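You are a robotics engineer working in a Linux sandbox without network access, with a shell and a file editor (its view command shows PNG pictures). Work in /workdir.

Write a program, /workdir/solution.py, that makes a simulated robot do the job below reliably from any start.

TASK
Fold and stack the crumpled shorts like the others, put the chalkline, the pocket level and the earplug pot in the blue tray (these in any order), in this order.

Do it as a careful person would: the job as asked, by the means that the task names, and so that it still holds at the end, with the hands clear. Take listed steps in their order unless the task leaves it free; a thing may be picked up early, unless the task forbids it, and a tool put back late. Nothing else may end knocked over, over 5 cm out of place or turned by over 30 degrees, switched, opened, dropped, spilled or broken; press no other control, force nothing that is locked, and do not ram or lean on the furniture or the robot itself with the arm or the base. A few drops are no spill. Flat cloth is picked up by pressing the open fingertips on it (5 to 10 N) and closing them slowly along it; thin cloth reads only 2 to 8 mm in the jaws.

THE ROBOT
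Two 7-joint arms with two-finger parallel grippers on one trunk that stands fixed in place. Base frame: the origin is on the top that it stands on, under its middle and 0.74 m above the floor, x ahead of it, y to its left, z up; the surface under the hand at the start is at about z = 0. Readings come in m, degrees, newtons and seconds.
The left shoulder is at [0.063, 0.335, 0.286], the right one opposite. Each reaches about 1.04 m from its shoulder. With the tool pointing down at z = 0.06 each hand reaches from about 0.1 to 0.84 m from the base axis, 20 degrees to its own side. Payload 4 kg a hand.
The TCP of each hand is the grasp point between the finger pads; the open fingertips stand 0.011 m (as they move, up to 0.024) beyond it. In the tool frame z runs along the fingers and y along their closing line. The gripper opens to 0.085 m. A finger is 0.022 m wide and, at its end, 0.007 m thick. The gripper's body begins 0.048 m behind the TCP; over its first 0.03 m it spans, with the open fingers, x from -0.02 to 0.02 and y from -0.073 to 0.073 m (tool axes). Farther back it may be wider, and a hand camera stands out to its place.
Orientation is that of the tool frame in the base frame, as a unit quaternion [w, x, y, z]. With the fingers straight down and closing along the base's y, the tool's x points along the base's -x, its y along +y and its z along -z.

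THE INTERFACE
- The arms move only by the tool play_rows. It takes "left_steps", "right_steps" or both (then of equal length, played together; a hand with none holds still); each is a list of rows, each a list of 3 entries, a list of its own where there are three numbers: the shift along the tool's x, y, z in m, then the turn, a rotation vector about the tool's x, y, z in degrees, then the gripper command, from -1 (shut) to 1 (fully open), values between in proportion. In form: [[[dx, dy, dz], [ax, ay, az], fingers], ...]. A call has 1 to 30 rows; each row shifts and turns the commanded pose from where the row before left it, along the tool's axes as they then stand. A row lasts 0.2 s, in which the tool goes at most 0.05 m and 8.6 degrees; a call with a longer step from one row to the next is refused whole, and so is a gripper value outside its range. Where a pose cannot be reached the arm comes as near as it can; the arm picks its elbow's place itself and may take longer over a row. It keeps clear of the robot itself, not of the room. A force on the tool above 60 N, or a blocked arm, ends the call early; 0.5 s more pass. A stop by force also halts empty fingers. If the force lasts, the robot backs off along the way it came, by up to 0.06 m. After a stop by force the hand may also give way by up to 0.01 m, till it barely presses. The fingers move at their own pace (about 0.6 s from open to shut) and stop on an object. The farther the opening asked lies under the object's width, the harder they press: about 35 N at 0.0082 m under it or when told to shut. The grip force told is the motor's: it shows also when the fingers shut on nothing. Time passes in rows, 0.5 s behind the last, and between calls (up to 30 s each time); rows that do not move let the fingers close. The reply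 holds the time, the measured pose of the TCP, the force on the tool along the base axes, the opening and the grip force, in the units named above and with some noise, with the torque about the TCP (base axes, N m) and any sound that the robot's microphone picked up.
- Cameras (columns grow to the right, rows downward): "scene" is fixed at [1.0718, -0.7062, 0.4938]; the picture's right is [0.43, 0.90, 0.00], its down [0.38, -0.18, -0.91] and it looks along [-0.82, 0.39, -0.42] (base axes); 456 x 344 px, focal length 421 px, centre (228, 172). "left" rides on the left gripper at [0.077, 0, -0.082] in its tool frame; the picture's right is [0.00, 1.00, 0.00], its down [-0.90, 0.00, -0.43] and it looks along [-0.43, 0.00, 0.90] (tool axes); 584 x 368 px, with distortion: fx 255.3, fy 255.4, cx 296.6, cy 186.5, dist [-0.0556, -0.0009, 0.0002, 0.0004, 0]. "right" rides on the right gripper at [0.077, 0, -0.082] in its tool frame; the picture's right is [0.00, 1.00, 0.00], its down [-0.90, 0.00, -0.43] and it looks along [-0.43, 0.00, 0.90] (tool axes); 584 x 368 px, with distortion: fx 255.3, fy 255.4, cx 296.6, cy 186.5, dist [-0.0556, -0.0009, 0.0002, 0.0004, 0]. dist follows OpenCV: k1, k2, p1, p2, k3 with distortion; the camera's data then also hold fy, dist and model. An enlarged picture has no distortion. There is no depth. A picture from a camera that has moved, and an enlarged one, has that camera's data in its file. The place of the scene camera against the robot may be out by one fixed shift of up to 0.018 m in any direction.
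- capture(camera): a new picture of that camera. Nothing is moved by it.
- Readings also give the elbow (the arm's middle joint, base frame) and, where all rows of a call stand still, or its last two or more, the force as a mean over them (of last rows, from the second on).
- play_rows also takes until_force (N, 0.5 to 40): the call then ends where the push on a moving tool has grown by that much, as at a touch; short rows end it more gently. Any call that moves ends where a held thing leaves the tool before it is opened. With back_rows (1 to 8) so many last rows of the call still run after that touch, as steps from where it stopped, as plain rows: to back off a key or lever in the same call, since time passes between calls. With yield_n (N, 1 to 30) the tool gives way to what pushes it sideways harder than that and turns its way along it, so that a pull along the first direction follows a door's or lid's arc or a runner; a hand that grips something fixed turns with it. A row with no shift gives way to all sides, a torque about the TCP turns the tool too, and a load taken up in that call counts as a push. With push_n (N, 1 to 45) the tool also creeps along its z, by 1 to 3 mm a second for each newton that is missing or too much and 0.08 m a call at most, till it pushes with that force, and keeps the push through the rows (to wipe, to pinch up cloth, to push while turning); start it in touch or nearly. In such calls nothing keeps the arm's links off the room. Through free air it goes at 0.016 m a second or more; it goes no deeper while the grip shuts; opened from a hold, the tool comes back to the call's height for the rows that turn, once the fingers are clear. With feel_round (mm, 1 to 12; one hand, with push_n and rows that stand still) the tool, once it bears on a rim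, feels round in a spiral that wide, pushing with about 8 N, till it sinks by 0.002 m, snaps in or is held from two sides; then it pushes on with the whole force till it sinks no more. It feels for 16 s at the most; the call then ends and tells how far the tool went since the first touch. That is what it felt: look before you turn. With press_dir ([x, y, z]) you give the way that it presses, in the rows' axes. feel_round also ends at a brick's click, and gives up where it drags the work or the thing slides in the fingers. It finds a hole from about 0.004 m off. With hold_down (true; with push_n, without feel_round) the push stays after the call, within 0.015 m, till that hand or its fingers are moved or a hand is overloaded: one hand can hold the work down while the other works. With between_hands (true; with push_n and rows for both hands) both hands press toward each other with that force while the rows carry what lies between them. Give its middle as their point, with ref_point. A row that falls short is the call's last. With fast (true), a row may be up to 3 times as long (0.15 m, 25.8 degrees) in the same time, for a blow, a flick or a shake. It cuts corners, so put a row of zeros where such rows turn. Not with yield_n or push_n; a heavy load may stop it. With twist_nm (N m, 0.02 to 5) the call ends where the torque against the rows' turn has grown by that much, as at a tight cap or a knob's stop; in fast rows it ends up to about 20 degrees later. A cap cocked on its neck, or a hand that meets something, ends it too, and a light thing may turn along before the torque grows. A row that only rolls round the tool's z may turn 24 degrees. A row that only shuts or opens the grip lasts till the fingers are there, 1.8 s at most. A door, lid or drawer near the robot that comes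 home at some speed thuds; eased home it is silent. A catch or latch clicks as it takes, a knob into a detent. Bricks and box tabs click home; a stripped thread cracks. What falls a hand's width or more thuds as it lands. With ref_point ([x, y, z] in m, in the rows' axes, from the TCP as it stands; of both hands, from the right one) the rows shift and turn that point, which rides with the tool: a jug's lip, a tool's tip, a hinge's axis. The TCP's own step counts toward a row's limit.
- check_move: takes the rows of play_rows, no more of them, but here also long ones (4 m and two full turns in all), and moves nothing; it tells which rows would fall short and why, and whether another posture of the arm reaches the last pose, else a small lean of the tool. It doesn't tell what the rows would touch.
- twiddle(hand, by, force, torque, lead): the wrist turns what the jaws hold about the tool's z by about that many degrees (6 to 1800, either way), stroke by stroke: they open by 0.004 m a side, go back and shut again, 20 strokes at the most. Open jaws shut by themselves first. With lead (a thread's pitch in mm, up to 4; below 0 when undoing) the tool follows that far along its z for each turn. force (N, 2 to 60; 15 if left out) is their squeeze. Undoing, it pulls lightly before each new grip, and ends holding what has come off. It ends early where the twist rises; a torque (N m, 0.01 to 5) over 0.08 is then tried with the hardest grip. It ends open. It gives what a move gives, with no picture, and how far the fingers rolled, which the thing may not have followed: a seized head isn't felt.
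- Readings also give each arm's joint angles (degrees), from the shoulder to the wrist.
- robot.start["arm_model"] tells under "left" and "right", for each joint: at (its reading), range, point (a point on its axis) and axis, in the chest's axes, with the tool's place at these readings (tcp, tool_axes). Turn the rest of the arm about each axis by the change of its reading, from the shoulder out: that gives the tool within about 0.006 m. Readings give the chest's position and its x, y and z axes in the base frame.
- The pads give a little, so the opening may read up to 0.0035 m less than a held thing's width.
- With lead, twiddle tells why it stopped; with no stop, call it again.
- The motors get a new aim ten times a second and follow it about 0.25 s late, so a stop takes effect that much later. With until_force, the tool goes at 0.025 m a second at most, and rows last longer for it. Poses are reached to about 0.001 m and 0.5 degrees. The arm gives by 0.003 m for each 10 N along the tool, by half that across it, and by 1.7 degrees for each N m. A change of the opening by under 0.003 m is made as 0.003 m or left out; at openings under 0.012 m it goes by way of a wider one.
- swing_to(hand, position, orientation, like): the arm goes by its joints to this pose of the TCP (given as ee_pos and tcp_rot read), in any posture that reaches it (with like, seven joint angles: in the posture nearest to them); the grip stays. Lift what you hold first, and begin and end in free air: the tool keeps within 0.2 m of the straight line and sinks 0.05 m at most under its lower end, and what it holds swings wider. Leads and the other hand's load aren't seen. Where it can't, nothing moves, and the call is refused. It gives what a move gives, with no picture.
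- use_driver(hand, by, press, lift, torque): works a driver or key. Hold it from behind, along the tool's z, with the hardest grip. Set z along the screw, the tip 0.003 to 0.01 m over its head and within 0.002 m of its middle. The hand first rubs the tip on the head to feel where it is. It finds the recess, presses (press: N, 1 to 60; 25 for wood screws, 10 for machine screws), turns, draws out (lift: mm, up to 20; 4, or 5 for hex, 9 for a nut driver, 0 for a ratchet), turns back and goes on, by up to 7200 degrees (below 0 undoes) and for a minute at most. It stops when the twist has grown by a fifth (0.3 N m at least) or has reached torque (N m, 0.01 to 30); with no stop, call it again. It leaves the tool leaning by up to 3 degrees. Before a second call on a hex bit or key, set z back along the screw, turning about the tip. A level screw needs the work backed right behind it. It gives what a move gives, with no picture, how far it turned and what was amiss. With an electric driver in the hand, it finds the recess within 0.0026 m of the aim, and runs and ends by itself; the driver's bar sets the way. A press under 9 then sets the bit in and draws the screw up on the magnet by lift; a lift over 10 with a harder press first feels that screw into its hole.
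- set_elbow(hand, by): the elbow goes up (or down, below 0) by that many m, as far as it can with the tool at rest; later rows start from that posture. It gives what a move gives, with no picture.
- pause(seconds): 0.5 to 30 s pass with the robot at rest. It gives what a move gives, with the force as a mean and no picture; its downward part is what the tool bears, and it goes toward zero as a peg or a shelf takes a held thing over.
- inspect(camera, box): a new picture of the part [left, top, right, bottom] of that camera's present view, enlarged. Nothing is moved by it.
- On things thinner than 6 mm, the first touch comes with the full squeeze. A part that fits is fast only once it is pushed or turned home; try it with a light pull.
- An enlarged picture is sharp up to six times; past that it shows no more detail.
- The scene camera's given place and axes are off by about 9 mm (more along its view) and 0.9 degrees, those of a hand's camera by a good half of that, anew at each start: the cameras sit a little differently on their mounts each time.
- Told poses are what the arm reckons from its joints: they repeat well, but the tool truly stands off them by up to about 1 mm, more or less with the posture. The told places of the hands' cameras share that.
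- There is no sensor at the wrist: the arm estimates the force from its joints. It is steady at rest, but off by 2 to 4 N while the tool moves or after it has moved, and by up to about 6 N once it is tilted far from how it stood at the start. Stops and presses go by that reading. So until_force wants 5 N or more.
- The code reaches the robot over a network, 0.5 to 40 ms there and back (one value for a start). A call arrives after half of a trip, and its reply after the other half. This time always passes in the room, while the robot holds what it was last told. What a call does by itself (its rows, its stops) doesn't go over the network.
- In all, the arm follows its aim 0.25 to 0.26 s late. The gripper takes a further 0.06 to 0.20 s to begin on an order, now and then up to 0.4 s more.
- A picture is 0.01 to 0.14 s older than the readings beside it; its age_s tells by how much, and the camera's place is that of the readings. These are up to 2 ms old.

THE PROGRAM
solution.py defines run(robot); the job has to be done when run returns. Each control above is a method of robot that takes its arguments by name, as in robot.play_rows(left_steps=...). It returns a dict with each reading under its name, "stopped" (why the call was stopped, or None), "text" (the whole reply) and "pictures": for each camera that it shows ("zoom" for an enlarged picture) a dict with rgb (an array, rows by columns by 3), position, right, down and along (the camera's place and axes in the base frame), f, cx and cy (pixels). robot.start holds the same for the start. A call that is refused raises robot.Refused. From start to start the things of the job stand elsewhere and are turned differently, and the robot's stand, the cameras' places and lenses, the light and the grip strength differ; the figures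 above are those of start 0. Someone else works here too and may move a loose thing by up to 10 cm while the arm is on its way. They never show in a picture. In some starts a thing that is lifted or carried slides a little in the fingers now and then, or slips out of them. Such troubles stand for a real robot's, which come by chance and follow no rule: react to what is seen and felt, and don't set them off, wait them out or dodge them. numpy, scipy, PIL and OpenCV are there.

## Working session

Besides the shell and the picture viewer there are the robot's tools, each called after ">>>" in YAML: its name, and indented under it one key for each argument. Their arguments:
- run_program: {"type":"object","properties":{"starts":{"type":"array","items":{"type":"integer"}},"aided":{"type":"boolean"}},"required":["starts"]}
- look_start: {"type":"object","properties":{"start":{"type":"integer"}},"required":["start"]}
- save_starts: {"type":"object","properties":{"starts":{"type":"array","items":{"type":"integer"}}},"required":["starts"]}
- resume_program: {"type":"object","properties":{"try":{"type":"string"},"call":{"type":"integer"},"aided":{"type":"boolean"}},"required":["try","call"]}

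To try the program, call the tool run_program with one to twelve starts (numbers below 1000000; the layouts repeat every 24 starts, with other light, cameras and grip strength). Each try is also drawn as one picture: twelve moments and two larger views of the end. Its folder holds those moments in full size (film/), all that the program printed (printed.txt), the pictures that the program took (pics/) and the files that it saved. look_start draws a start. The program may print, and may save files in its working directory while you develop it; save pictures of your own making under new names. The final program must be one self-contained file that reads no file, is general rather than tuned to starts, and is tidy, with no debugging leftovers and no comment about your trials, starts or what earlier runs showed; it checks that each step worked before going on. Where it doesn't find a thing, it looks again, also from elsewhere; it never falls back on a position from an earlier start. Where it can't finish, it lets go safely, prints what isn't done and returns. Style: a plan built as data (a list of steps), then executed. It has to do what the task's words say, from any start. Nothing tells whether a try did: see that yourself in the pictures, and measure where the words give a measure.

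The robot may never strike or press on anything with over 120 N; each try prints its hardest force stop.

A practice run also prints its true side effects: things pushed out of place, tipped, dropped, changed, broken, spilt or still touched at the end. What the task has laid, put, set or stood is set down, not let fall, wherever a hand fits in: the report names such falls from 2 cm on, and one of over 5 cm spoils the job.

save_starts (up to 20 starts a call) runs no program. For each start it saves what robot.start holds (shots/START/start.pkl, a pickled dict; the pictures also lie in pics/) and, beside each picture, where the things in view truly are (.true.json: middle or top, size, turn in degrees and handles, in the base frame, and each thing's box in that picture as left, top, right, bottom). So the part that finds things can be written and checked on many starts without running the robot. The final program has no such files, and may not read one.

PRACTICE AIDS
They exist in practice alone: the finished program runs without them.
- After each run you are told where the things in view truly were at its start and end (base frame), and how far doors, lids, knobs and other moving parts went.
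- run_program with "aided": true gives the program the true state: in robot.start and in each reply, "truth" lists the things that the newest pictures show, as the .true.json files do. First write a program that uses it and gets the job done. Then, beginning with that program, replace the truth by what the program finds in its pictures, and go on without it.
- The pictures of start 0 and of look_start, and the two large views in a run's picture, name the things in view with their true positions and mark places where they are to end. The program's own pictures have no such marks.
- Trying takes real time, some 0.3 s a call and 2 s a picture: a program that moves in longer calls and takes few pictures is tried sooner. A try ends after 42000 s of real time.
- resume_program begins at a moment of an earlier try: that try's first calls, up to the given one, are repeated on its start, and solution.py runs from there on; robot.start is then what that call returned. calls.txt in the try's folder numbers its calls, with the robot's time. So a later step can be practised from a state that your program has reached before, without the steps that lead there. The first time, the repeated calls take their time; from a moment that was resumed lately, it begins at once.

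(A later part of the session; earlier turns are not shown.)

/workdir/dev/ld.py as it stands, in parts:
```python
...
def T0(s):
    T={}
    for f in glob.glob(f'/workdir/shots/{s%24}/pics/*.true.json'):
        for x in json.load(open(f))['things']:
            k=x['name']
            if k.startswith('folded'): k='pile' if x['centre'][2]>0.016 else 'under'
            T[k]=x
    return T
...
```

```bash
cd /workdir; cat src/h_things.py src/i_plan.py; cat dev/build.sh dev/c1.py; ls dev
```

```text
# ---------------------------------------------------------------- the small things

Transfer = namedtuple('Transfer', 'hand pitch pick_yaw goal place_yaw')
SPARE = 0.008                   # between each open finger and the thing
FINGER_DEPTH = 0.012            # room that a finger takes behind its pad


def look_at_things(job, place, height):
    """A picture from above a place near the robot, by whichever hand gets there."""
    for hand in sorted(HANDS, key=lambda h: dist(SHOULDER[h][:2], place) + 0.1 * (h == 'right')):
        job.step_aside(HANDS[hand == 'left'])
        try:
            return job.arms.look(hand, place, height)
        except Trouble:
            continue
    raise Trouble(f'no camera gets over {np.round(place, 2)}')


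def see_item(job, kind):
    """The thing from straight above. It is sought where it was last seen, then all round."""
    behind_pile = job.pile.corner - [0.42, -0.05]
    places = [job.items[kind].centre] * (kind in job.items) + [behind_pile + [0, y] for y in (0, -0.25, 0.25)]
    for place in places:
        for height in (0.42, 0.32, 0.32):
            found = find_things(look_at_things(job, place, height))
            job.items.update(found)
            if kind not in found:
                break
            if dist(found[kind].centre, place) < 0.02:
                return found[kind]
            place = found[kind].centre
    raise Trouble(f'the {kind.name} is not seen')


def see_tray(job):
    """The tray from straight above, and the things that this picture shows."""
    place = job.tray.centre if job.tray else job.pile.corner - [0.41, -0.18]
    for height in (0.42, 0.5, 0.42, 0.5):
        picture = look_at_things(job, place, height)
        tray = Tray.find(Map(picture, TRAY_RIM, place - 0.4, place + 0.4))
        if tray and dist(tray.centre, place) < 0.03:
            found = find_things(picture)
            job.tray = tray
            job.items.update(found)
            return found
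        place = tray.centre if tray else place + [0.03, -0.12]
    raise Trouble('the tray is not seen')


def finger_room(obstacles, centre, way, kind):
    return box_distances(obstacles, centre, way, 0.012, kind.width / 2 + SPARE + FINGER_DEPTH).min()


def workable(hand, place, yaw, pitch):
    """Whether the hand can go down to a place and up again at this yaw and pitch, its wrist clear of the trunk."""
    poses = [pose_at(at(place, z), yaw, heading(yaw) * pitch) for z in (0.01, 0.13)]
    behind = [poses[0].tcp + poses[0].axes @ point for point in ([0, 0, -0.06], CAMERA, [0, 0, -WRIST])]
    return (all(reaches(hand, pose) for pose in poses)
            and all(dist(point[:2], post) > 0.115 for point in behind for post in ([0, 0], [0.06, 0.33], [0.06, -0.33])))


def tray_places(tray, kind, others):
    """Scored places and directions in the tray: with room for the thing and the fingers, and leaving the most."""
    obstacles = np.concatenate([tray.walls(), *others])
    spots = np.array([tray.point(along, across) for along in np.arange(-0.07, 0.071, 0.004)
                      for across in np.arange(-0.048, 0.049, 0.004)])
    free = np.linalg.norm(spots[:, None] - obstacles, axis=2).min(1)
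    places = []
    for way in (heading(azimuth(tray.way) + turn) for turn in range(0, 180, 30 if kind is POT else 90)):
        for spot in spots[free > kind.width / 2 + 0.001]:
            box = spot, way, kind.length / 2, kind.width / 2
            room = min(finger_room(obstacles, spot, way, kind) + 0.006, box_distances(obstacles, *box).min())
            left = np.minimum(free, box_distances(spots, *box)).max()
            places.append((200 * min(room, 0.007) + 10 * (room if kind is KINDS[-1] else left), spot, way))
    return sorted(places, key=lambda p: -p[0])[:200:2]


def plan_transfers(job, kind, item):
    """Ways to take a thing to a free place in the tray, the best first. The thing keeps its tilt."""
    others = [other.outline for k, other in job.items.items() if k is not kind]
    around = np.concatenate([job.tray.walls(TRAY_WALL), *others])
    if item.way is None:
        ways = [heading(a) for a in range(0, 180, 30)]
    else:
        ways = [item.way] if kind.length > kind.width else [item.way, left_of(item.way)]
    takes = [(200 * min(finger_room(around, item.centre, way, kind), 0.006), item.centre, way) for way in ways]
    places = tray_places(job.tray, kind, others)
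    plans = []
    for hand in HANDS:
        for pitch in (0, 10, -10, 18, -18, 26, -26):
            picks, drops = ([(score, spot, yaw) for score, spot, way in choices
                             for yaw in yaws_across(hand, spot, azimuth(way) + 90) if workable(hand, spot, yaw, pitch)]
                            for choices in (takes, places))
            options = [(room + score - abs(pitch) / 100 - abs(place_yaw - yaw) / 2000,
                        Transfer(hand, pitch, yaw, goal, place_yaw))
                       for room, _, yaw in picks for score, goal, place_yaw in drops]
            plans += sorted(options, key=lambda o: -o[0])[:1]
    return [plan for _, plan in sorted(plans, key=lambda p: -p[0])]


def grasp_pose(plan, place, yaw, z, opening):
    return reach_to(plan.hand, at(place, z), yaw, heading(yaw) * plan.pitch, opening=opening)


def still_there(kind, item, picture):
    """Whether a near, slanting view shows the thing in its place, or at least its colours all over that place."""
    view = Map(picture, 0.006 + 0.8 * kind.height, item.centre - 0.12, item.centre + 0.12, 0.0015)
    seen = kind.find(view)
    return dist(seen.centre, item.centre) < 0.016 if seen else kind.colours(view)[view.inside(item.outline)].mean() > 0.7


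def pick(job, kind, item, plan):
    """Goes down round the thing till the fingertips touch what it lies on, grips it lightly and lifts it."""
    arms, hand, opening = job.arms, plan.hand, kind.width + 2 * SPARE
    arms.move({hand: [grasp_pose(plan, item.centre, plan.pick_yaw, 0.085, WIDE_OPEN)]})
    if not still_there(kind, item, arms.picture(hand)):
        raise Trouble(f'the {kind.name} has been moved')
    arms.fingers([hand], opening)
    arms.move({hand: [grasp_pose(plan, item.centre, plan.pick_yaw, 0.06, opening)]})
    arms.move({hand: [grasp_pose(plan, item.centre, plan.pick_yaw, 0.0, opening)]}, 0.025, until_force=6)
    if arms.tip(hand)[2] > 0.019:
        raise Trouble(f'a finger came down on something beside or on the {kind.name}')
    arms.move({hand: [arms.shifted(hand, [0, 0, 0.003 + fingertip(kind.width) - fingertip(opening)])]})
    for opening in np.arange(kind.width - 0.0035, kind.width - 0.016, -0.0035):
        arms.fingers([hand], opening)
        if arms.readings[hand + '_grip_force'] > 12:
            break
    else:
        raise Trouble(f'the {kind.name} is not between the fingers')
    if kind is not POT:                     # the pot is of thin plastic; the others bear a firmer grip
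        arms.fingers([hand], opening - 0.0035)
    arms.move({hand: [arms.shifted(hand, [0, 0, 0.11])]}, 0.12)


def lower_at(job, kind, plan, place, yaw):
    """Carries the thing over a place and lowers it till it rests. True if it then is as low as it should be."""
    arms, hand = job.arms, plan.hand
    start, start_yaw = arms.tip(hand), arms.yaw[hand]
    arms.move({hand: [grasp_pose(plan, mix(start[:2], place, share), float(mix(start_yaw, yaw, share)), start[2], kind.width)
                      for share in np.linspace(0, 1, 9)[1:]]}, 0.15)
    if arms.readings[hand + '_grip_force'] < 5:
        raise Trouble(f'the {kind.name} has slipped out')
    arms.move({hand: [grasp_pose(plan, place, yaw, 0.08, kind.width)]}, 0.12)
    arms.move({hand: [grasp_pose(plan, place, yaw, 0.0, kind.width)]}, 0.025, until_force=6)
    return arms.tip(hand)[2] < TRAY_FLOOR + 0.022


def set_down(job, kind, item, plan):
    """Sets the thing down in the tray; if something is in the way there, back where it was."""
    arms, hand = job.arms, plan.hand
    if not lower_at(job, kind, plan, plan.goal, plan.place_yaw):
        arms.move({hand: [arms.shifted(hand, [0, 0, 0.125 - arms.tip(hand)[2]])]}, 0.12)
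        lower_at(job, kind, plan, item.centre, plan.pick_yaw)
    arms.fingers([hand], min(arms.width(hand) + 0.012, WIDE_OPEN))
    arms.move({hand: [arms.shifted(hand, [0, 0, 0.09])]}, 0.12)
    arms.withdraw([hand])


def stow(job, kind):
    """Puts a thing in the tray and sees that it lies there."""
    for _ in range(3):
        item = see_tray(job).get(kind)
        if not (item and job.tray.holds(item)):
            item = see_item(job, kind)
        if job.tray.holds(item):
            return
        for plan in plan_transfers(job, kind, item):
            job.step_aside(HANDS[plan.hand == 'left'])
            try:
                job.arms.swing(plan.hand, grasp_pose(plan, item.centre, plan.pick_yaw, 0.13, WIDE_OPEN))
            except job.arms.robot.Refused:
                continue
            pick(job, kind, item, plan)
            set_down(job, kind, item, plan)
            break
        else:
            raise Trouble(f'no hand can take the {kind.name} to the tray')
    raise Trouble(f'the {kind.name} does not stay in the tray')


def stand_clear(job):
    for hand in HANDS:
        job.step_aside(hand)


# ---------------------------------------------------------------- the plan

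Step = namedtuple('Step', 'name action arguments', defaults=((),))
FOLDING = [
    Step('free the waistband of the crumpled shorts', free_waistband),
    Step('spread the shorts', spread),
    Step('lay waist corner on waist corner', join_waist_corners),
    Step('lay hem on hem', join_hems),
    Step('fold the shorts across, onto the pile', stack),
    Step('see that they lie like the others', check_stack),
]
PLAN = [
    Step('look over the table', survey),
    *FOLDING,
    *[Step(f'put the {kind.name} in the blue tray', stow, (kind,)) for kind in KINDS],
    Step('take the hands clear', stand_clear),
]
TRIES = 3                       # of one step in a row
FRESH_STARTS = 3                # of the folding as a whole


def lower_load(job):
    """Lowers a held thing where it is, and trails held cloth onto the free part of the table."""
    arms = job.arms
    holding = [hand for hand in HANDS if arms.readings[hand + '_grip_force'] > 5 and arms.width(hand) > 0.0008]
    tips = {hand: arms.tip(hand) for hand in holding}
    if any(arms.width(hand) > 0.02 for hand in holding):
        arms.move({hand: [arms.shifted(hand, [0, 0, -tips[hand][2]])] for hand in holding}, 0.025, until_force=6)
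    elif any(tip[2] > 0.06 for tip in tips.values()):
        shift = job.lane - np.mean([tip[1] for tip in tips.values()])
        job.shorts_at = np.array([job.edge - 0.25, job.lane])
        carry(job, {hand: [(point, arms.yaw[hand]) for point in
                           (at(tip, max(tip[2], 0.35)), [job.edge - 0.12, tip[1] + shift, 0.35],
                            [job.edge - 0.38, tip[1] + shift, 0.015])] for hand, tip in tips.items()})


def let_go(job):
    """Sets down whatever is held, opens the hands and raises them."""
    arms = job.arms
    with suppress(Trouble, arms.robot.Refused):
        lower_load(job)
    for hand in HANDS:
        if arms.opening[hand] < WIDE_OPEN or arms.tip(hand)[2] < 0.12:
            with suppress(Trouble, arms.robot.Refused):
                arms.fingers([hand], float(np.clip(arms.width(hand) + 0.012, 0.035, WIDE_OPEN)), rows=3)
                arms.withdraw([hand])
            with suppress(Trouble, arms.robot.Refused):
                arms.fingers([hand], WIDE_OPEN)


def run(robot):
    job = Job(robot)
    index = tries = fresh_starts = 0
    while index < len(PLAN):
        step = PLAN[index]
        try:
            step.action(job, *step.arguments)
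            index, tries = index + 1, 0
        except (Trouble, robot.Refused) as trouble:
            let_go(job)
            tries += 1
            if step in FOLDING and (isinstance(trouble, Unfolded) or tries == TRIES) and fresh_starts < FRESH_STARTS:
                index, tries, fresh_starts = PLAN.index(FOLDING[0]), 0, fresh_starts + 1
                job.hangs, job.held_last = 0, None
            elif tries == TRIES:
                print(f'Stopped: {trouble}. Not done: ' + '; '.join(s.name for s in PLAN[index:]) + '.')
                return
#!/bin/sh
# build.sh [config.py] : dev build with wrapper, or final build without
cd /workdir
if [ -n "$1" ]; then cat src/*.py dev/wrap.py $1 > solution.py; else cat src/*.py > solution.py; fi
python3 -c "import solution" && wc -l solution.py
def configure():
    globals()['FRESH_STARTS'] = 0; del HANGS[3:]
build.sh
c0.py
c1.py
c_things.py
e1.py
e2.py
e3.py
e4.py
e5.py
e6.py
fin.py
ld.py
lib0.py
lib1.py
lib2.py
mock.py
mock2.py
mounts009.pkl
off.py
raw.py
show.py
sub.py
t1.py
t2.py
vz.py
wrap.py
```

```bash
cd /workdir; cat dev/wrap.py dev/sub.py dev/ld.py dev/mock2.py dev/off.py dev/fin.py; ls runs | tail -30; cat runs/016_start35/log.txt | tail -30
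```

```text
# ======== development wrapper
import os, re, pickle, time, traceback
np.set_printoptions(precision=3, suppress=True, linewidth=250)
START = int(re.findall(r'start(\d+)', os.getcwd())[-1]) if 'start' in os.getcwd() else 0
DEV = dict(t=0.0, step='', n=0, job=None, pics=[], truth=None)
def log(*a):
    with open('log.txt', 'a') as f: print('%5.1f' % DEV['t'], *a, file=f)
class Proxy:
    def __init__(s, r): s.r = r; s.start = {k: v for k, v in r.start.items() if k != 'truth'}; s.Refused = r.Refused
    def __getattr__(s, name):
        def f(**kw):
            try: q = getattr(s.r, name)(**kw)
            except s.Refused as e: log('REFUSED', name, str(e)[:120], np.round(kw.get('position', []), 2)); raise
            DEV['n'] += 1; DEV['t'] = q.get('time', DEV['t'])
            if q.get('stopped') and 'until_force' not in kw: log('STOP', name, q['stopped'][:90])
            for k in q:
                if 'out of reach' in k: log(k[:10], str(q[k])[:90], q['left_joint angles' if k[0] == 'l' else 'right_joint angles'])
                elif 'sound' in k or 'hear' in k: log(k, q[k])
            if name in ('capture', 'inspect'):
                cam = kw['camera']; p = dict(q['pictures'][cam if name == 'capture' else 'zoom']); p['rgb'] = cv2.imencode('.png', p['rgb'])[1]
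                os.makedirs('p', exist_ok=True); i = len(DEV['pics']); DEV['pics'].append(0)
                who = [x.name for x in traceback.extract_stack() if x.name in WHO]
                tag = '%03d_%s_%s' % (i, cam, '-'.join(who[-2:]))
                pickle.dump((p, q.get('truth'), DEV['job'].arms.mount.get(cam, np.zeros(6)), DEV['n']), open(f'p/{tag}.pkl', 'wb'))
                x = [x for x in q.get('truth') or [] if 'own_corners' in x]
                if x and who and who[-1] in ('see_shorts', 'check_stack', 'carry'): log(tag, '#%d' % DEV['n'], x[0]['own_corners'], x[0]['neck'], x[0]['top_z'])
                if x and who and 'check_stack' in who: log('rect', x[0]['corners'])
            return {k: v for k, v in q.items() if k != 'truth'}
        return f
WHO = {'side_views', 'see_waist', 'survey', 'see_pile', 'see_shorts', 'see_corner', 'corner_to_hang_by', 'free_waistband', 'spread', 'join_waist_corners', 'join_hems', 'stack', 'check_stack', 'see_tray', 'see_item', 'pick', 'carry', 'hang_out', 'lay_on_pile', 'lay_corner'}
def _wrap(name, after):
    g = globals(); f = g[name]
    def w(*a, **k):
        try: r = f(*a, **k)
        except Trouble as e: log(name, 'raised', e); raise
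        after(r, *a, **k); return r
    w.__code__ = w.__code__.replace(co_name=name); g[name] = w
def _hands(job, hands): return [(h[0], job.arms.tip(h).round(3).tolist(), round(job.arms.yaw[h]), job.arms.width(h), job.arms.readings[h + '_grip_force']) for h in hands]
_wrap('take_up', lambda r, job, p, **k: log('took', _hands(job, p), [(q.opening, round(q.closing)) for q in p.values()]))
_wrap('draw_taut', lambda r, job, m: log('span %.3f' % r))
def _carried(r, job, stops, *a, **k):
    log('carried', _hands(job, stops), [job.arms.readings[h + '_joint angles'][:3] for h in stops])
    if len(stops) == 2: job.arms.call('capture', camera='scene')
_wrap('carry', _carried)
_wrap('hem_corners', lambda r, *a: log('hems', [(c.tip, round(azimuth(c.inward))) for c in r]))
_wrap('measure_half', lambda r, job, s: log('half', round(azimuth(r[0]), 1), r[1], r[2], 'area %.3f' % s.area))
_wrap('pick', lambda r, job, kind, item, plan: log('picked', kind.name, item.centre, plan[:3], plan.goal, round(plan.place_yaw), _hands(job, [plan.hand])))
_wrap('lower_at', lambda r, job, kind, plan, *a: log('lowered', r, _hands(job, [plan.hand])))
_wrap('stroke_out', lambda r, job, o, i: log('stroked, hem was %.3f' % dist(o.tip, i.tip)))
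_wrap('faults_on_pile', lambda r, job: log('faults %.3f %.3f' % r))
_wrap('seam_along', lambda r, v, e: log('seam %.3f' % r, e[0], e[-1]))
def side_views(job, c, hands=HANDS):
    for h in hands:
        sg = 1 if h == 'left' else -1
        try: job.arms.look(h, np.array(c) + [0, sg * 0.36], 0.17, yaws=(sg * 90,), tilts=(70, 60))
        except Trouble as e: log('no side view', e)
        job.step_aside(h)
def _step(s):
    def act(job, *a):
        DEV['job'] = job; log('==', s.name, '#%d' % DEV['n'])
        try: s.action(job, *a)
        except (Trouble, job.arms.robot.Refused) as e: log('!!', type(e).__name__, e); raise
        if s.action is check_stack and SIDE_VIEWS: side_views(job, job.pile.outline.mean(0))
        if s.action is join_hems and SIDE_VIEWS: side_views(job, job.waist_corner + [0.25, 0.02], ['left'])
        if s.action is survey: log('pile', job.pile.corner, 'edge %.3f lane %.3f' % (job.edge, job.lane), 'shorts', job.shorts_at, {k.name: i.centre for k, i in job.items.items()})
    return s._replace(action=act)
_run = run
SIDE_VIEWS = False
def run(robot):
    global PLAN, FOLDING
    configure()
    new = {s.name: _step(s) for s in PLAN}
    PLAN = [new[s.name] for s in PLAN]; FOLDING = [new[s.name] for s in FOLDING if s.name in new]
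    t0 = time.time()
    try: _run(Proxy(robot))
    except Exception: log(traceback.format_exc())
    log('end, real %d s' % (time.time() - t0))
def sub(f,a,b):
    f='/workdir/src/'+f if '/' not in f else f
    s=open(f).read(); assert s.count(a)==1,(f,s.count(a),a); open(f,'w').write(s.replace(a,b))
def cut(f,a,b,new):
    """replace from marker a up to (not including) marker b"""
    f='/workdir/src/'+f if '/' not in f else f
    s=open(f).read(); i=s.index(a); j=s.index(b,i+1) if b else len(s); open(f,'w').write(s[:i]+new+s[j:])
import pickle,glob,sys,os
exec(''.join(open(f).read() for f in sorted(glob.glob('/workdir/src/*.py'))))
np.set_printoptions(precision=3,suppress=True,linewidth=200)
M9=pickle.load(open('/workdir/dev/mounts009.pkl','rb'))
def pk(run,s,n,h=None):
    d=pickle.load(open(f'/workdir/runs/{run}_start{s}/{n}.pkl','rb'))
    return Picture(d[0],d[2] if len(d)>2 else M9.get((s,h),np.zeros(6))),d[1]
def tile(ims,cols,f='/workdir/v/a.png'):
    h=max(i.shape[0] for i in ims); w=max(i.shape[1] for i in ims)
    ims=[np.pad(i,((0,h-i.shape[0]),(0,w-i.shape[1]),(0,0))) for i in ims]
    while len(ims)%cols: ims.append(np.zeros_like(ims[0]))
    cv2.imwrite(f,np.vstack([np.hstack(ims[i:i+cols]) for i in range(0,len(ims),cols)])[:,:,::-1])
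def draw(m,pic,polys=(),pts=(),tag='',scale=1,gain=None):
    col,row=(a.astype('f4') for a in pic.pixels(np.dstack([m.xy,np.full(m.seen.shape,m.z)])))
    im=cv2.remap(pic.rgb,col,row,cv2.INTER_LINEAR); im=np.clip(255*(im/np.percentile(im,97))**0.7,0,255).astype('u1'); im[~m.seen]//=2
    im=cv2.resize(im[::-1,::-1],None,fx=scale,fy=scale); H,W=m.seen.shape
    px=lambda q:np.round((np.array([W-.5,H-.5])-((np.asarray(q)[...,:2]-m.low)/m.step)[...,::-1])*scale).astype('i4')
    for i,q in enumerate(polys): cv2.polylines(im,[px(q)],True,[(255,0,0),(0,0,255),(255,255,0),(255,0,255)][i%4],1)
    for q,t in pts: c=tuple(int(x) for x in px(q)); cv2.circle(im,c,2,(255,0,255),-1); cv2.putText(im,str(t),(c[0]+3,c[1]-2),0,0.4,(0,0,200),1)
    cv2.putText(im,tag,(3,14),0,0.5,(255,0,255),1); return im
import json
def T0(s):
    T={}
    for f in glob.glob(f'/workdir/shots/{s%24}/pics/*.true.json'):
        for x in json.load(open(f))['things']:
            k=x['name']
            if k.startswith('folded'): k='pile' if x['centre'][2]>0.016 else 'under'
            T[k]=x
    return T
def P(run,s,pat,i=0):
    """picture i of those matching pat -> Picture, truth, name"""
    f=sorted(glob.glob(f'/workdir/runs/{int(run):03d}_start{s}/p/*{pat}*.pkl'))[i]; p,t,m,n=pickle.load(open(f,'rb')); p['rgb']=cv2.imdecode(p['rgb'],1)
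    return Picture(p,m),t,os.path.basename(f)[:-4]
def NP(run,s,pat): return len(glob.glob(f'/workdir/runs/{int(run):03d}_start{s}/p/*{pat}*.pkl'))
def gam(im): return np.clip(255*(im/np.percentile(im,98))**0.7,0,255).astype('u1')
def raw(p,tag='',w=584):
    im=cv2.resize(gam(p.rgb),(w,int(w*p.rgb.shape[0]/p.rgb.shape[1])),interpolation=cv2.INTER_AREA); cv2.putText(im,tag,(3,14),0,0.45,(255,0,255),1); return im
"""kinematic stand-in with run 008 pictures, to catch exceptions in the folding steps"""
import sys, os, pickle, numpy as np
from scipy.spatial.transform import Rotation as Rot
s=int(sys.argv[1]); sys.path.insert(0,'/workdir'); os.makedirs(f'/tmp/m_start{s}',exist_ok=True); os.chdir(f'/tmp/m_start{s}'); open('log.txt','w')
import solution as S
st=pickle.load(open(f'/workdir/shots/{s}/start.pkl','rb')); L=lambda r,n: pickle.load(open(f'/workdir/runs/{r}_start{s}/{n}.pkl','rb'))[0]
class M:
    class Refused(Exception): pass
    def __init__(m): m.start=st; m.s={k:v for k,v in st.items() if k not in('truth','pictures')}; m.s['stopped']=None
    def play_rows(m,**kw):
        for h in ('left','right'):
            rows=kw.get(h+'_steps')
            if not rows: continue
            assert len(rows)<=30; p=np.array(m.s[h+'_ee_pos'],float); q=m.s[h+'_tcp_rot']; R=Rot.from_quat([*q[1:],q[0]])
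            for d,a,g in rows:
                assert np.linalg.norm(d)<=0.05 and np.linalg.norm(a)<=8.6 and -1<=g<=1,(d,a,g); p=p+R.apply(d); R=R*Rot.from_rotvec(a,degrees=True)
            q=R.as_quat(); m.s[h+'_ee_pos']=p.tolist(); m.s[h+'_tcp_rot']=[q[3],*q[:3]]; n=len(rows); m.s[h+'_width']=max(0.005,(g+1)*.0425); m.s[h+'_grip_force']=30*(g==-1)
        m.s['time']+=0.2*n+0.5; return dict(m.s)
    def swing_to(m,hand,position,orientation,like=None): m.s[hand+'_ee_pos']=position; m.s[hand+'_tcp_rot']=orientation; return dict(m.s)
    def capture(m,camera): return dict(m.s,pictures={camera:m.left if camera=='left' and m.left else m.pic})
    def inspect(m,camera,box): return dict(m.s,pictures={'zoom':m.pic})
m=M(); job=S.Job(S.Proxy(m)); S.DEV['job']=job; m.left=L('009','pile'); job.pile=S.find_piles(S.Picture(m.left))[0]; job.edge=job.pile.corner[0]+0.05; job.lane=job.pile.corner[1]-0.32; job.shorts_at=np.array([0.55,-0.55])
m.left=None; m.pic=L("009","heap"); S.hang_out(job,job.see_shorts(),False,236)
m.pic=L('008','s1'); S.free_waistband(job); S.spread(job); S.join_waist_corners(job)
m.pic=L('008','s3'); job.waist_corner=np.array(pickle.load(open(f'/workdir/runs/008_start{s}/s3.pkl','rb'))[1][[ 'own_corners' in x for x in pickle.load(open(f'/workdir/runs/008_start{s}/s3.pkl','rb'))[1]].index(True)]['own_corners'][3][:2]); lo,inn,up=S.hem_corners(job,job.see_shorts()); S.stroke_out(job,lo,inn); S.hem_corners=lambda j,sh:(lo,inn._replace(tip=lo.tip-[0,0.25]),up); S.join_hems(job)
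m.pic=L('008','s4'); m.left=L('009','pile'); S.stack(job); S.check_stack(job); S.side_views(job,job.pile.outline.mean(0)); S.let_go(job)
print(open('log.txt').read())
exec(open('dev/ld.py').read())
run=int(sys.argv[1])
def own(t): x=[q for q in t if 'own_corners' in q][0]; return np.array(x['own_corners']),x
mm=lambda v:np.round(np.asarray(v)*1000).astype(int)
for i,s in enumerate(map(int,sys.argv[2:])):
    L=open(f'runs/{run:03d}_start{s}/log.txt').read()
    out=[s,'hangs',L.count("hang_out-see")+NP(run,s,'hang_out-see_corner'),'strokes',L.count('stroked')]
    if NP(run,s,'join_hems-see_shorts'):
        o,x=own(P(run,s,'join_hems-see_shorts',-1)[1]); out+=['B-A',mm(o[2]-o[3]),'G-A',mm(o[0]-o[3])[:2]]
    if NP(run,s,'stack-see_shorts'):
        o,x=own(P(run,s,'stack-see_shorts',-1)[1]); out+=['| B-A',mm(o[2]-o[3]),'H-G',mm(o[1]-o[0]),'A-neck',mm(o[3]-x['neck'])[:2]]
    if NP(run,s,'check_stack'):
        p,t,_=P(run,s,'check_stack',0); o,x=own(t); T=T0(s); c=np.array(T['pile']['centre'])[:2]
        m=Map(p,0.045,c-0.25,c+0.25,0.001); sh=Shape(m,m.patches(m.cloth(),0.03)[0]); d=sh.outline-c
        out+=['\n     final G',mm(o[0,:2]-c),'H',mm(o[1,:2]-c),'B',mm(o[2,:2]-c),'A',mm(o[3,:2]-c),'neck',mm(x['neck'][:2]-c),'rect',mm(np.array(x['corners'])[:,:2]-c).tolist(),'sil x+ %d y- %d y+ %d'%tuple(mm([d[:,0].max(),d[:,1].min(),d[:,1].max()])),'top',x['top_z']]
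    print(*out)
exec(open('dev/ld.py').read())
run=int(sys.argv[1]); ims=[]
for s in map(int,sys.argv[2:]):
    if not NP(run,s,'check_stack'): continue
    p0,_,_=P(run,s,'survey-see_pile',0); pile=find_piles(p0)[0]; c=pile.outline.mean(0)
    p,t,nm=P(run,s,'check_stack',0); x=[q for q in t if 'own_corners' in q][0]
    m=Map(p,0.04,c-0.19,c+0.19,0.001)
    ims.append(draw(m,p,[pile.outline],[(q,'GHBA'[k]) for k,q in enumerate(x['own_corners'])],f'{s} top {x["top_z"]}',1.05))
    if len(ims)==1: ims.insert(0,draw(Map(p0,0.026,c-0.19,c+0.19,0.001),p0,[],[],'before',1.05))
tile(ims,4 if len(ims)!=9 else 5)
014_start2
014_start21
014_start3
014_start4
014_start5
014_start8
015_start0
015_start1
015_start10
015_start12
015_start19
015_start21
015_start22
015_start4
015_start5
015_start7
015_start8
015_start9
016_start24
016_start27
016_start28
016_start30
016_start35
016_start38
016_start40
016_start41
016_start42
016_start44
016_start45
016_start46
  0.0 == look over the table #0
 81.7 pile [ 0.68  -0.157] edge 0.732 lane -0.494 shorts [ 0.579 -0.845] {'chalkline': array([ 0.235, -0.089]), 'pocket level': array([ 0.204, -0.207]), 'earplug pot': array([ 0.321, -0.121])}
 81.7 == free the waistband of the crumpled shorts #26
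 87.9 !! Trouble the right camera cannot get over [ 0.56 -0.84]
 87.9 == free the waistband of the crumpled shorts #27
 87.9 !! Trouble the right camera cannot get over [ 0.56 -0.84]
 87.9 == free the waistband of the crumpled shorts #27
 87.9 !! Trouble the right camera cannot get over [ 0.56 -0.84]
 87.9 end, real 284 s
```

```bash
cd /workdir; python3 dev/off.py 16 28 45 46 42 27 24 38 40 41 30 44; python3 - <<'E'
exec(open('dev/ld.py').read())
T=T0(4)
for k in ('pile','under'): print(k,{a:b for a,b in T[k].items() if a not in('box',)})
E
python3 dev/fin.py 16 28 45 46 42 27 24 38 40 41 30 44
```

```text
28 hangs 1 strokes 0 B-A [ -5 -12  32] G-A [465  84] | B-A [-1  6 20] H-G [ -2 -11  21] A-neck [ -4 158] 
     final G [-66 143] H [-51 107] B [-129    8] A [-140   19] neck [-132 -153] rect [[-66, 143], [-132, -153], [123, -159], [127, 100]] sil x+ 135 y- -161 y+ 145 top 0.067
45 hangs 1 strokes 0 B-A [ 7 -2 27] G-A [459  86] | B-A [2 5 7] H-G [-2  1 16] A-neck [ -9 161] 
     final G [-60 142] H [-46 124] B [-134   11] A [-135   26] neck [-125 -148] rect [[-59, 152], [-122, -152], [125, -151], [112, 122]] sil x+ 134 y- -152 y+ 151 top 0.068
46 hangs 1 strokes 0 B-A [-9 -1 25] G-A [464  82] | B-A [-8 13 11] H-G [ 0 21 12] A-neck [  8 138] 
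     final G [-49 116] H [-20 109] B [-126   12] A [-132   -2] neck [-126 -153] rect [[-48, 129], [-125, -162], [128, -156], [133, 96]] sil x+ 146 y- -164 y+ 138 top 0.071
42 hangs 1 strokes 0 B-A [-3  1 19] G-A [463  77] | B-A [ 0  7 10] H-G [ -3 -12   4] A-neck [-11 155] 
     final G [-66 141] H [-45 110] B [-130   21] A [-141   17] neck [-129 -147] rect [[-67, 145], [-130, -153], [132, -142], [126, 113]] sil x+ 134 y- -154 y+ 144 top 0.069
27 hangs 1 strokes 0 B-A [-7  6 16] G-A [465  81] | B-A [ 0 13  8] H-G [  7 -14  14] A-neck [  5 152] 
     final G [-66 146] H [-44 124] B [-125   28] A [-129   15] neck [-129 -143] rect [[-129, -145], [122, -158], [128, 111], [-66, 146]] sil x+ 131 y- -154 y+ 145 top 0.063
24 hangs 1 strokes 0 B-A [ 3  2 26] G-A [462  93] | B-A [ 2 11  7] H-G [-11   3  10] A-neck [-16 155] 
     final G [-64 132] H [-38 113] B [-125   30] A [-133   32] neck [-132 -140] rect [[-132, -140], [128, -153], [122, 115], [-63, 146]] sil x+ 137 y- -156 y+ 138 top 0.069
38 hangs 1 strokes 0 B-A [-14   3  14] G-A [467  55] | B-A [-2 11 12] H-G [ 1  6 14] A-neck [  5 154] 
     final G [-70 127] H [-43 128] B [-126   12] A [-131   -8] neck [-115 -159] rect [[-71, 131], [-113, -163], [136, -150], [124, 119]] sil x+ 142 y- -160 y+ 136 top 0.065
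40 hangs 1 strokes 0 B-A [-12  -4  15] G-A [468  65] | B-A [-1  4 11] H-G [  4 -20  14] A-neck [  1 158] 
     final G [-52 148] H [-44 120] B [-120    7] A [-127   12] neck [-115 -156] rect [[-51, 149], [-114, -158], [130, -154], [120, 126]] sil x+ 143 y- -157 y+ 152 top 0.069
41 hangs 1 strokes 0 B-A [-3 -4 25] G-A [459  89] | B-A [-1  1 13] H-G [-7  1 14] A-neck [-12 162] 
     final G [-68 125] H [-48  96] B [-124   21] A [-133   27] neck [-126 -144] rect [[-69, 137], [-124, -146], [134, -152], [117, 113]] sil x+ 142 y- -156 y+ 137 top 0.066
30 hangs 1 strokes 0 B-A [-12   2  24] G-A [463  86] | B-A [-7 11 11] H-G [-11 -15  13] A-neck [ -2 157] 
     final G [-56 155] H [-42 122] B [-131   20] A [-137   13] neck [-131 -148] rect [[-56, 155], [-129, -151], [125, -146], [115, 124]] sil x+ 132 y- -156 y+ 151 top 0.069
44 hangs 1 strokes 0 B-A [-6  6 21] G-A [462  94] | B-A [-3 13  6] H-G [ -3 -20  15] A-neck [ -8 144] 
     final G [-56 142] H [-43 109] B [-125   23] A [-133   18] neck [-133 -144] rect [[-133, -147], [135, -154], [118, 124], [-55, 144]] sil x+ 145 y- -160 y+ 142 top 0.071
pile {'name': 'folded green shorts', 'centre': [0.544, -0.006, 0.024], 'size': [0.317, 0.278, 0.016], 'yaw': 91.0, 'tilt': 0, 'foot_top_z': [0.016, 0.032]}
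under {'name': 'folded green shorts', 'centre': [0.563, 0.008, 0.008], 'size': [0.317, 0.278, 0.016], 'yaw': 89.0, 'tilt': 0, 'foot_top_z': [-0.003, 0.018]}
```

View /workdir/v/a.png

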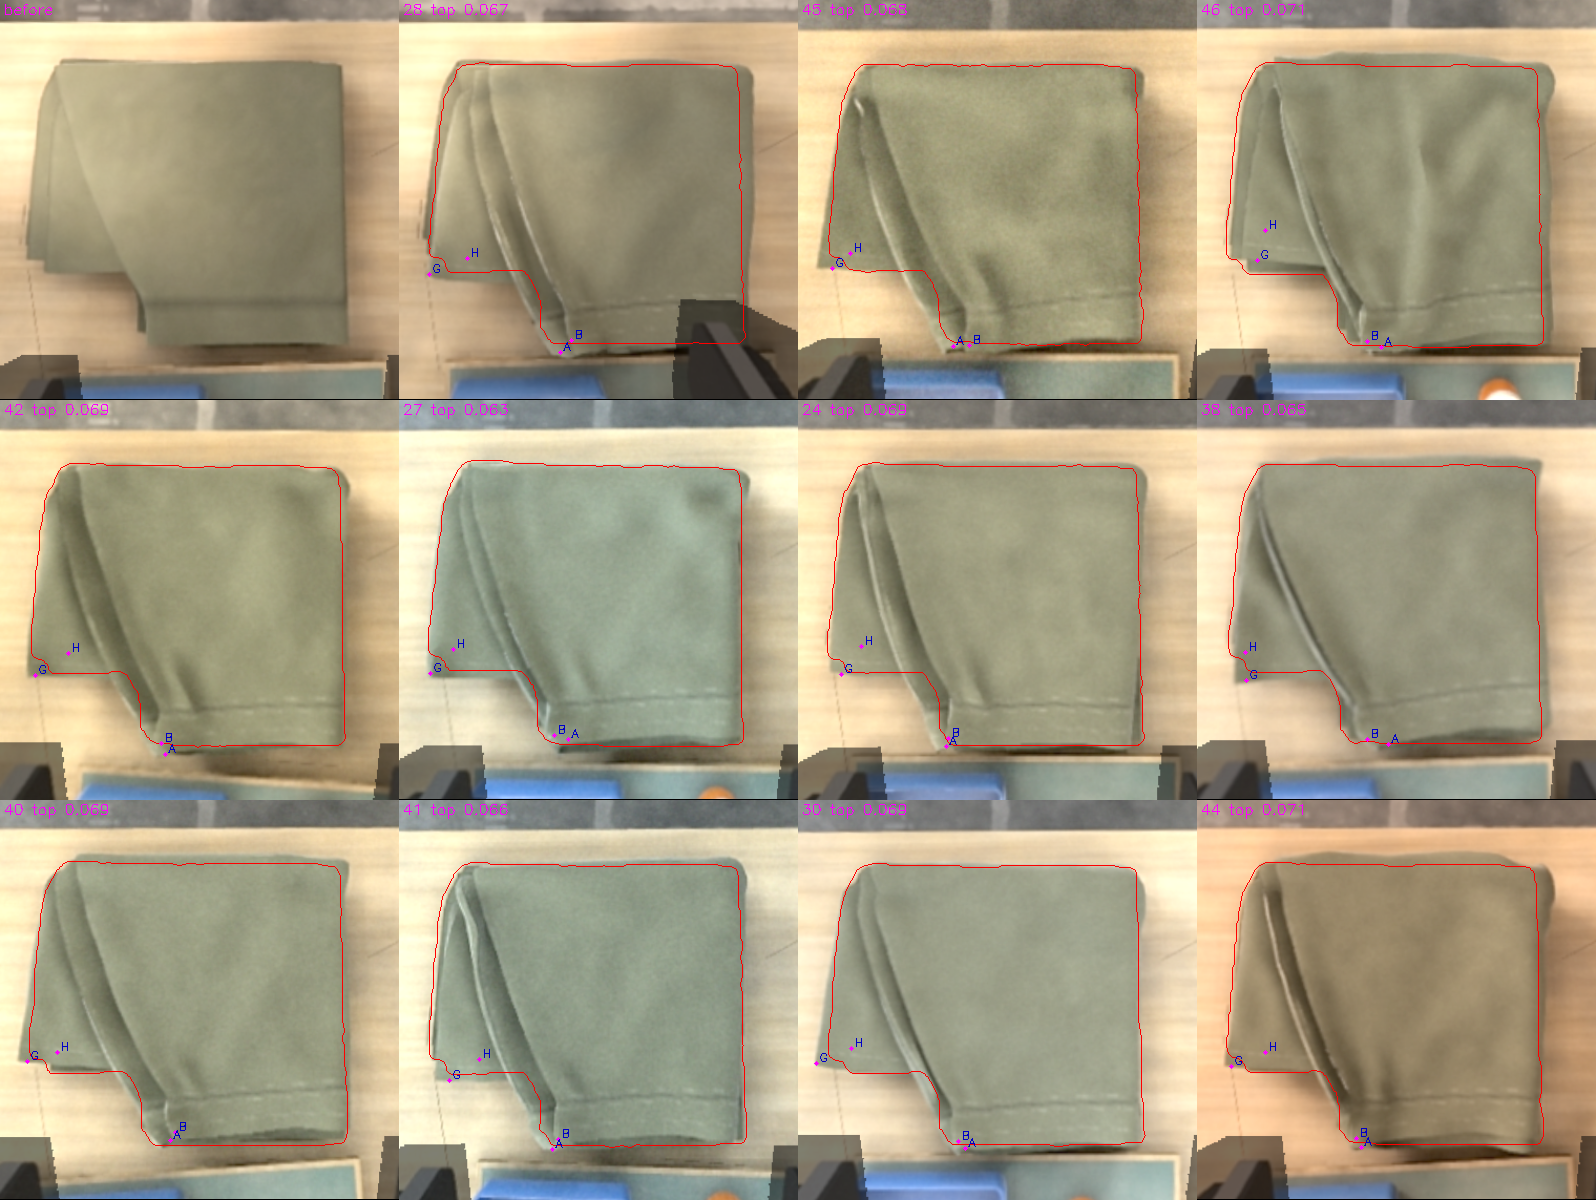

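```bash
cd /workdir; for r in 015_start0 015_start12 016_start41; do echo "--- $r"; grep -n -A8 "== put the pocket level" runs/$r/log.txt | cut -c1-260 | head -12; done; echo; grep -h "picked pocket" runs/01[56]_*/log.txt | sed 's/.*picked pocket level//' | cut -c1-200; cat runs/016_start41/calls.txt | tail -75 | head -40 | cut -c1-150
```

```text
--- 015_start0
41:347.0 == put the pocket level in the blue tray #136
42-374.6 STOP play_rows stopped in row 5 (right hand): the held thing left the tool; the commanded pose is now the
43-374.6 heard thud
44-374.6 pick raised stopped in row 5 (right hand): the held thing left the tool; the commanded pose is now the measured one
45-374.6 !! Trouble stopped in row 5 (right hand): the held thing left the tool; the commanded pose is now the measured one
46:379.2 == put the pocket level in the blue tray #154
47-418.6 picked pocket level [ 0.13  -0.025] ('right', 0, -17.819556205679064) [0.178 0.179] 90 [('r', [0.131, -0.025, 0.122], -18, 0.0321, 17.0)]
48-426.6 lowered True [('r', [0.178, 0.18, 0.016], 90, 0.0321, 17.4)]
49-442.5 == put the earplug pot in the blue tray #179
50-461.1 pick raised the earplug pot has been moved
51-461.1 !! Trouble the earplug pot has been moved
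52-465.4 == put the earplug pot in the blue tray #191
--- 015_start12
40:354.6 == put the pocket level in the blue tray #139
41-384.2 STOP play_rows stopped in row 5 (right hand): the held thing left the tool; the commanded pose is now the
42-384.2 pick raised stopped in row 5 (right hand): the held thing left the tool; the commanded pose is now the measured one
43-384.2 !! Trouble stopped in row 5 (right hand): the held thing left the tool; the commanded pose is now the measured one
44:389.1 == put the pocket level in the blue tray #157
45-426.4 picked pocket level [0.24  0.152] ('right', 10, 114.16390318996872) [0.194 0.359] 91 [('r', [0.24, 0.152, 0.124], 114, 0.032, 16.6)]
46-433.1 lowered True [('r', [0.195, 0.361, 0.025], 91, 0.032, 17.5)]
47-447.4 == put the earplug pot in the blue tray #182
48-473.1 picked earplug pot [0.315 0.209] ('right', 18, 90.0) [0.238 0.417] 90 [('r', [0.315, 0.21, 0.125], 90, 0.0418, 17.3)]
49-480.1 lowered True [('r', [0.239, 0.418, 0.018], 90, 0.041, 16.7)]
50-495.6 == take the hands clear #206
51-498.7 end, real 4967 s
--- 016_start41
44:299.7 == put the pocket level in the blue tray #128
45-320.4 STOP play_rows stopped in row 5 (left hand): the held thing left the tool; the commanded pose is now the 
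46-320.4 heard thud
47-320.4 pick raised stopped in row 5 (left hand): the held thing left the tool; the commanded pose is now the measured one
48-320.4 !! Trouble stopped in row 5 (left hand): the held thing left the tool; the commanded pose is now the measured one
49:325.9 == put the pocket level in the blue tray #146
50-349.1 pick raised the pocket level has been moved
51-349.1 !! Trouble the pocket level has been moved
52:353.2 == put the pocket level in the blue tray #158
53-394.6 picked pocket level [0.242 0.015] ('right', 0, -53.506159156540036) [0.307 0.291] -2 [('r', [0.242, 0.016, 0.115], -54, 0.032, 23.6)]
54-401.9 lowered True [('r', [0.307, 0.291, 0.017], -2, 0.032, 23.5)]
55-416.4 == put the earplug pot in the blue tray #184

 [ 0.13  -0.025] ('right', 0, -17.819556205679064) [0.178 0.179] 90 [('r', [0.131, -0.025, 0.122], -18, 0.0321, 17.0)]
 [ 0.277 -0.001] ('right', 0, 69.24137497582689) [0.247 0.265] 0 [('r', [0.277, -0.001, 0.122], 69, 0.0319, 19.6)]
 [0.213 0.086] ('right', 0, 63.54142796823743) [0.29  0.299] 3 [('r', [0.214, 0.086, 0.122], 64, 0.032, 19.7)]
 [0.24  0.152] ('right', 10, 114.16390318996872) [0.194 0.359] 91 [('r', [0.24, 0.152, 0.124], 114, 0.032, 16.6)]
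 [0.153 0.019] ('right', 0, -43.988990355445196) [0.232 0.272] 2 [('r', [0.154, 0.018, 0.121], -44, 0.0331, 17.9)]
 [0.179 0.137] ('left', -18, 7.7476329632535155) [0.301 0.338] -5 [('l', [0.178, 0.137, 0.126], 8, 0.032, 17.9)]
 [0.218 0.136] ('right', 10, 38.007870639030514) [0.31  0.367] 88 [('r', [0.218, 0.137, 0.124], 38, 0.0321, 18.3)]
 [ 0.291 -0.097] ('right', 0, 135.93104675731416) [0.183 0.168] 189 [('r', [0.291, -0.096, 0.123], 136, 0.0319, 18.6)]
 [ 0.196 -0.096] ('right', 10, 197.40058533708367) [0.188 0.152] 188 [('r', [0.197, -0.096, 0.125], 197, 0.032, 18.3)]
 [ 0.127 -0.033] ('right', 0, -7.515185340903258) [0.195 0.161] 0 [('r', [0.128, -0.034, 0.122], -8, 0.0319, 23.5)]
 [ 0.215 -0.11 ] ('left', -10, -62.17937937487851) [0.252 0.172] 0 [('l', [0.215, -0.11, 0.124], -62, 0.0321, 20.9)]
 [ 0.255 -0.213] ('left', 0, -82.61138391832817) [0.237 0.071] 2 [('l', [0.255, -0.213, 0.122], -83, 0.032, 17.9)]
 [0.176 0.134] ('right', 10, 22.891168154900612) [0.312 0.311] 0 [('r', [0.176, 0.134, 0.124], 23, 0.032, 18.3)]
 [0.309 0.117] ('right', 10, 79.4638305758196) [0.221 0.351] 92 [('r', [0.309, 0.116, 0.124], 79, 0.032, 27.4)]
 [0.211 0.135] ('left', -10, -115.18976081232188) [0.28  0.395] 4 [('l', [0.211, 0.135, 0.124], -115, 0.0319, 43.2)]
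 [0.242 0.015] ('right', 0, -53.506159156540036) [0.307 0.291] -2 [('r', [0.242, 0.016, 0.115], -54, 0.032, 23.6)]
 [ 0.193 -0.109] ('left', 0, -109.64258527261788) [0.295 0.092] -184 [('l', [0.192, -0.109, 0.122], -110, 0.0319, 30.2)]
 [0.216 0.09 ] ('left', -10, -20.503958249850676) [0.291 0.379] 3 [('l', [0.216, 0.09, 0.124], -21, 0.0319, 26.2)]
 [ 0.212 -0.118] ('right', 10, -73.33396910449164) [0.145 0.116] 0 [('r', [0.212, -0.118, 0.124], -73, 0.0323, 19.7)]
 [ 0.136 -0.132] ('left', 10, -173.88599517741483) [0.197 0.126] -180 [('l', [0.137, -0.132, 0.124], -174, 0.0319, 38.2)]
135 309.1 s capture
136 310.9 s play_rows
137 312.4 s play_rows
138 315.5 s play_rows
139 316.2 s play_rows
140 317.7 s play_rows
141 318.7 s play_rows
142 320.4 s play_rows
143 321.8 s play_rows
144 323.6 s play_rows
145 325.0 s play_rows
146 325.9 s play_rows
147 328.8 s swing_to
148 328.8 s capture
149 333.3 s swing_to
150 333.3 s capture
151 339.6 s swing_to
152 348.0 s swing_to
153 349.1 s play_rows
154 349.1 s capture
155 350.2 s play_rows
156 351.4 s play_rows
157 352.3 s play_rows
158 353.2 s play_rows
159 361.5 s swing_to
160 364.3 s swing_to
161 364.3 s capture
162 369.3 s swing_to
163 369.3 s capture
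164 376.1 s swing_to
165 384.2 s swing_to
166 385.3 s play_rows
167 385.3 s capture
168 386.5 s play_rows
169 387.2 s play_rows
170 390.1 s play_rows
171 390.9 s play_rows
172 392.2 s play_rows
173 393.1 s play_rows
174 394.6 s play_rows
```

```bash
cd /workdir; grep -h -B3 -A4 "REFUSED" runs/016_*/log.txt runs/015_*/log.txt | cut -c1-250 | head -60; grep -c . runs/016_start45/log.txt; sed -n 1,40p runs/016_start45/log.txt | cut -c1-230
```

```text
324.5 == put the pocket level in the blue tray #128
353.4 picked pocket level [ 0.212 -0.118] ('right', 10, -73.33396910449164) [0.145 0.116] 0 [('r', [0.212, -0.118, 0.124], -73, 0.0323, 19.7)]
360.1 lowered True [('r', [0.145, 0.116, 0.025], 0, 0.0319, 19.5)]
365.7 REFUSED swing_to it found no way there; nothing moved [ 0.42 -0.58  0.32]
365.7 !! Refused it found no way there; nothing moved
365.7 == put the pocket level in the blue tray #150
377.6 == put the earplug pot in the blue tray #153
407.4 picked earplug pot [ 0.214 -0.014] ('right', 0, 90.00000000000001) [0.145 0.168] 90 [('r', [0.215, -0.014, 0.121], 90, 0.0407, 19.6)]
53
  0.0 == look over the table #0
 82.3 pile [ 0.578 -0.055] edge 0.628 lane -0.392 shorts [ 0.398 -0.747] {'chalkline': array([0.134, 0.012]), 'pocket level': array([ 0.21 , -0.113]), 'earplug pot': array([ 0.216, -0.014])}
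 82.3 == free the waistband of the crumpled shorts #26
 91.3 012_right_free_waistband-see_shorts #29 [[0.449, -0.748, 0.001], [0.43, -0.632, 0.001], [0.321, -0.632, 0.003], [0.313, -0.784, 0.003]] [0.37, -0.671, 0.001] 0.123
 93.6 014_right_corner_to_hang_by-see_shorts #32 [[0.449, -0.748, 0.001], [0.43, -0.632, 0.001], [0.321, -0.632, 0.003], [0.313, -0.784, 0.003]] [0.37, -0.671, 0.001] 0.123
 96.0 015_right_corner_to_hang_by-see_shorts #34 [[0.449, -0.748, 0.001], [0.43, -0.632, 0.001], [0.321, -0.632, 0.003], [0.313, -0.784, 0.003]] [0.37, -0.671, 0.001] 0.123
107.3 took [('r', [0.32, -0.785, 0.004], -79, 0.0029, 21.2)] [(0.04, 11)]
117.9 carried [('r', [0.386, -0.144, 0.009], 146, 0.0029, 21.1)] [[8.4, 40.2, -29.7]]
126.4 017_right_free_waistband-see_shorts #46 [[0.352, -0.492, 0.002], [0.349, -0.765, 0.016], [0.526, -0.456, 0.03], [0.387, -0.136, 0.005]] [0.477, -0.301, 0.002] 0.066
126.4 seam 0.144 [ 0.525 -0.458] [ 0.379 -0.134]
126.4 == spread the shorts #47
149.9 took [('l', [0.376, -0.149, 0.004], -24, 0.0033, 20.7), ('r', [0.515, -0.45, 0.003], -108, 0.0064, 2.8)] [(0.04, -114), (0.04, 162)]
153.1 carried [('l', [0.528, -0.243, 0.514], -90, 0.0029, 20.9), ('r', [0.525, -0.542, 0.516], -90, 0.0029, 20.8)] [[49.9, 32.8, -1.4], [-27.7, 18.8, -5.7]]
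153.1 021_scene_spread-carry #57 [[0.56, -0.211, 0.063], [0.578, -0.561, 0.068], [0.52, -0.543, 0.537], [0.528, -0.248, 0.519]] [0.572, -0.412, 0.428] 0.537
155.4 span 0.347
161.5 carried [('l', [0.149, -0.217, 0.014], -135, 0.0033, 20.8), ('r', [0.145, -0.56, 0.013], -45, 0.0029, 20.7)] [[57.5, 58.1, -20.9], [-83.2, 31.8, -17.4]]
161.5 022_scene_spread-carry #60 [[0.595, -0.125, 0.004], [0.589, -0.666, 0.015], [0.149, -0.566, 0.033], [0.144, -0.223, 0.016]] [0.141, -0.397, 0.017] 0.038
161.5 == lay waist corner on waist corner #60
176.6 carried [('r', [0.143, -0.233, 0.017], 45, 0.0029, 20.5)] [[21.9, 44.6, -39.8]]
183.4 == lay hem on hem #69
186.2 023_right_join_hems-see_shorts #71 [[0.595, -0.125, 0.004], [0.357, -0.636, 0.015], [0.143, -0.213, 0.031], [0.136, -0.211, 0.004]] [0.13, -0.373, 0.011] 0.033
186.2 hems [(array([ 0.591, -0.121]), -143), (array([ 0.578, -0.365]), 133), (array([ 0.356, -0.633]), 96)]
194.6 took [('r', [0.353, -0.622, 0.002], 6, 0.0035, 20.7)] [(0.04, 96)]
198.3 carried [('r', [0.582, -0.117, 0.013], -53, 0.0035, 20.9)] [[22.6, 50.6, 0.8]]
203.9 == fold the shorts across, onto the pile #81
222.9 026_right_stack-see_shorts #87 [[0.605, -0.097, 0.005], [0.603, -0.096, 0.021], [0.148, -0.206, 0.012], [0.146, -0.211, 0.005]] [0.155, -0.372, 0.013] 0.027
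222.9 half 1.3 [ 0.407 -0.372] [ 0.407 -0.108] area 0.116
238.4 took [('l', [0.408, -0.139, 0.006], -89, 0.0084, 16.9), ('r', [0.408, -0.352, 0.005], -89, 0.0103, 19.0)] [(0.07, 1), (0.05, 1)]
242.9 carried [('l', [0.288, 0.177, 0.339], -90, 0.0073, 15.3), ('r', [0.295, -0.037, 0.339], -90, 0.0048, 13.7)] [[47.3, -5.5, 12.2], [16.0, 12.8, -44.2]]
242.9 027_scene_lay_on_pile-carry #94 [[0.286, 0.23, 0.165], [0.321, 0.212, 0.175], [0.247, 0.119, 0.098], [0.278, 0.132, 0.091]] [0.276, -0.038, 0.095] 0.366
246.3 carried [('l', [0.551, 0.178, 0.048], -90, 0.0077, 16.7), ('r', [0.561, -0.035, 0.049], -90, 0.0053, 14.0)] [[26.8, 43.1, 16.1], [15.2, 53.9, -30.9]]
246.3 028_scene_lay_on_pile-carry #96 [[0.385, 0.235, 0.048], [0.398, 0.217, 0.033], [0.311, 0.104, 0.059], [0.309, 0.119, 0.046]] [0.319, -0.055, 0.042] 0.075
253.0 == see that they lie like the others #99
269.7 029_left_check_stack #102 [[0.384, 0.235, 0.045], [0.398, 0.217, 0.033], [0.31, 0.104, 0.058], [0.309, 0.119, 0.045]] [0.319, -0.055, 0.041] 0.068
269.7 rect [[0.385, 0.245, 0.052], [0.322, -0.059, 0.046], [0.569, -0.058, 0.044], [0.556, 0.215, 0.037]]
269.7 030_left_check_stack #103 [[0.384, 0.235, 0.045], [0.398, 0.217, 0.033], [0.31, 0.104, 0.058], [0.309, 0.119, 0.045]] [0.319, -0.055, 0.041] 0.068
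269.7 rect [[0.385, 0.245, 0.052], [0.322, -0.059, 0.046], [0.569, -0.058, 0.044], [0.556, 0.215, 0.037]]
269.7 seam 0.134 [0.307 0.103] [ 0.308 -0.035]
269.7 faults 0.011 0.134
269.7 == put the chalkline in the blue tray #103
```

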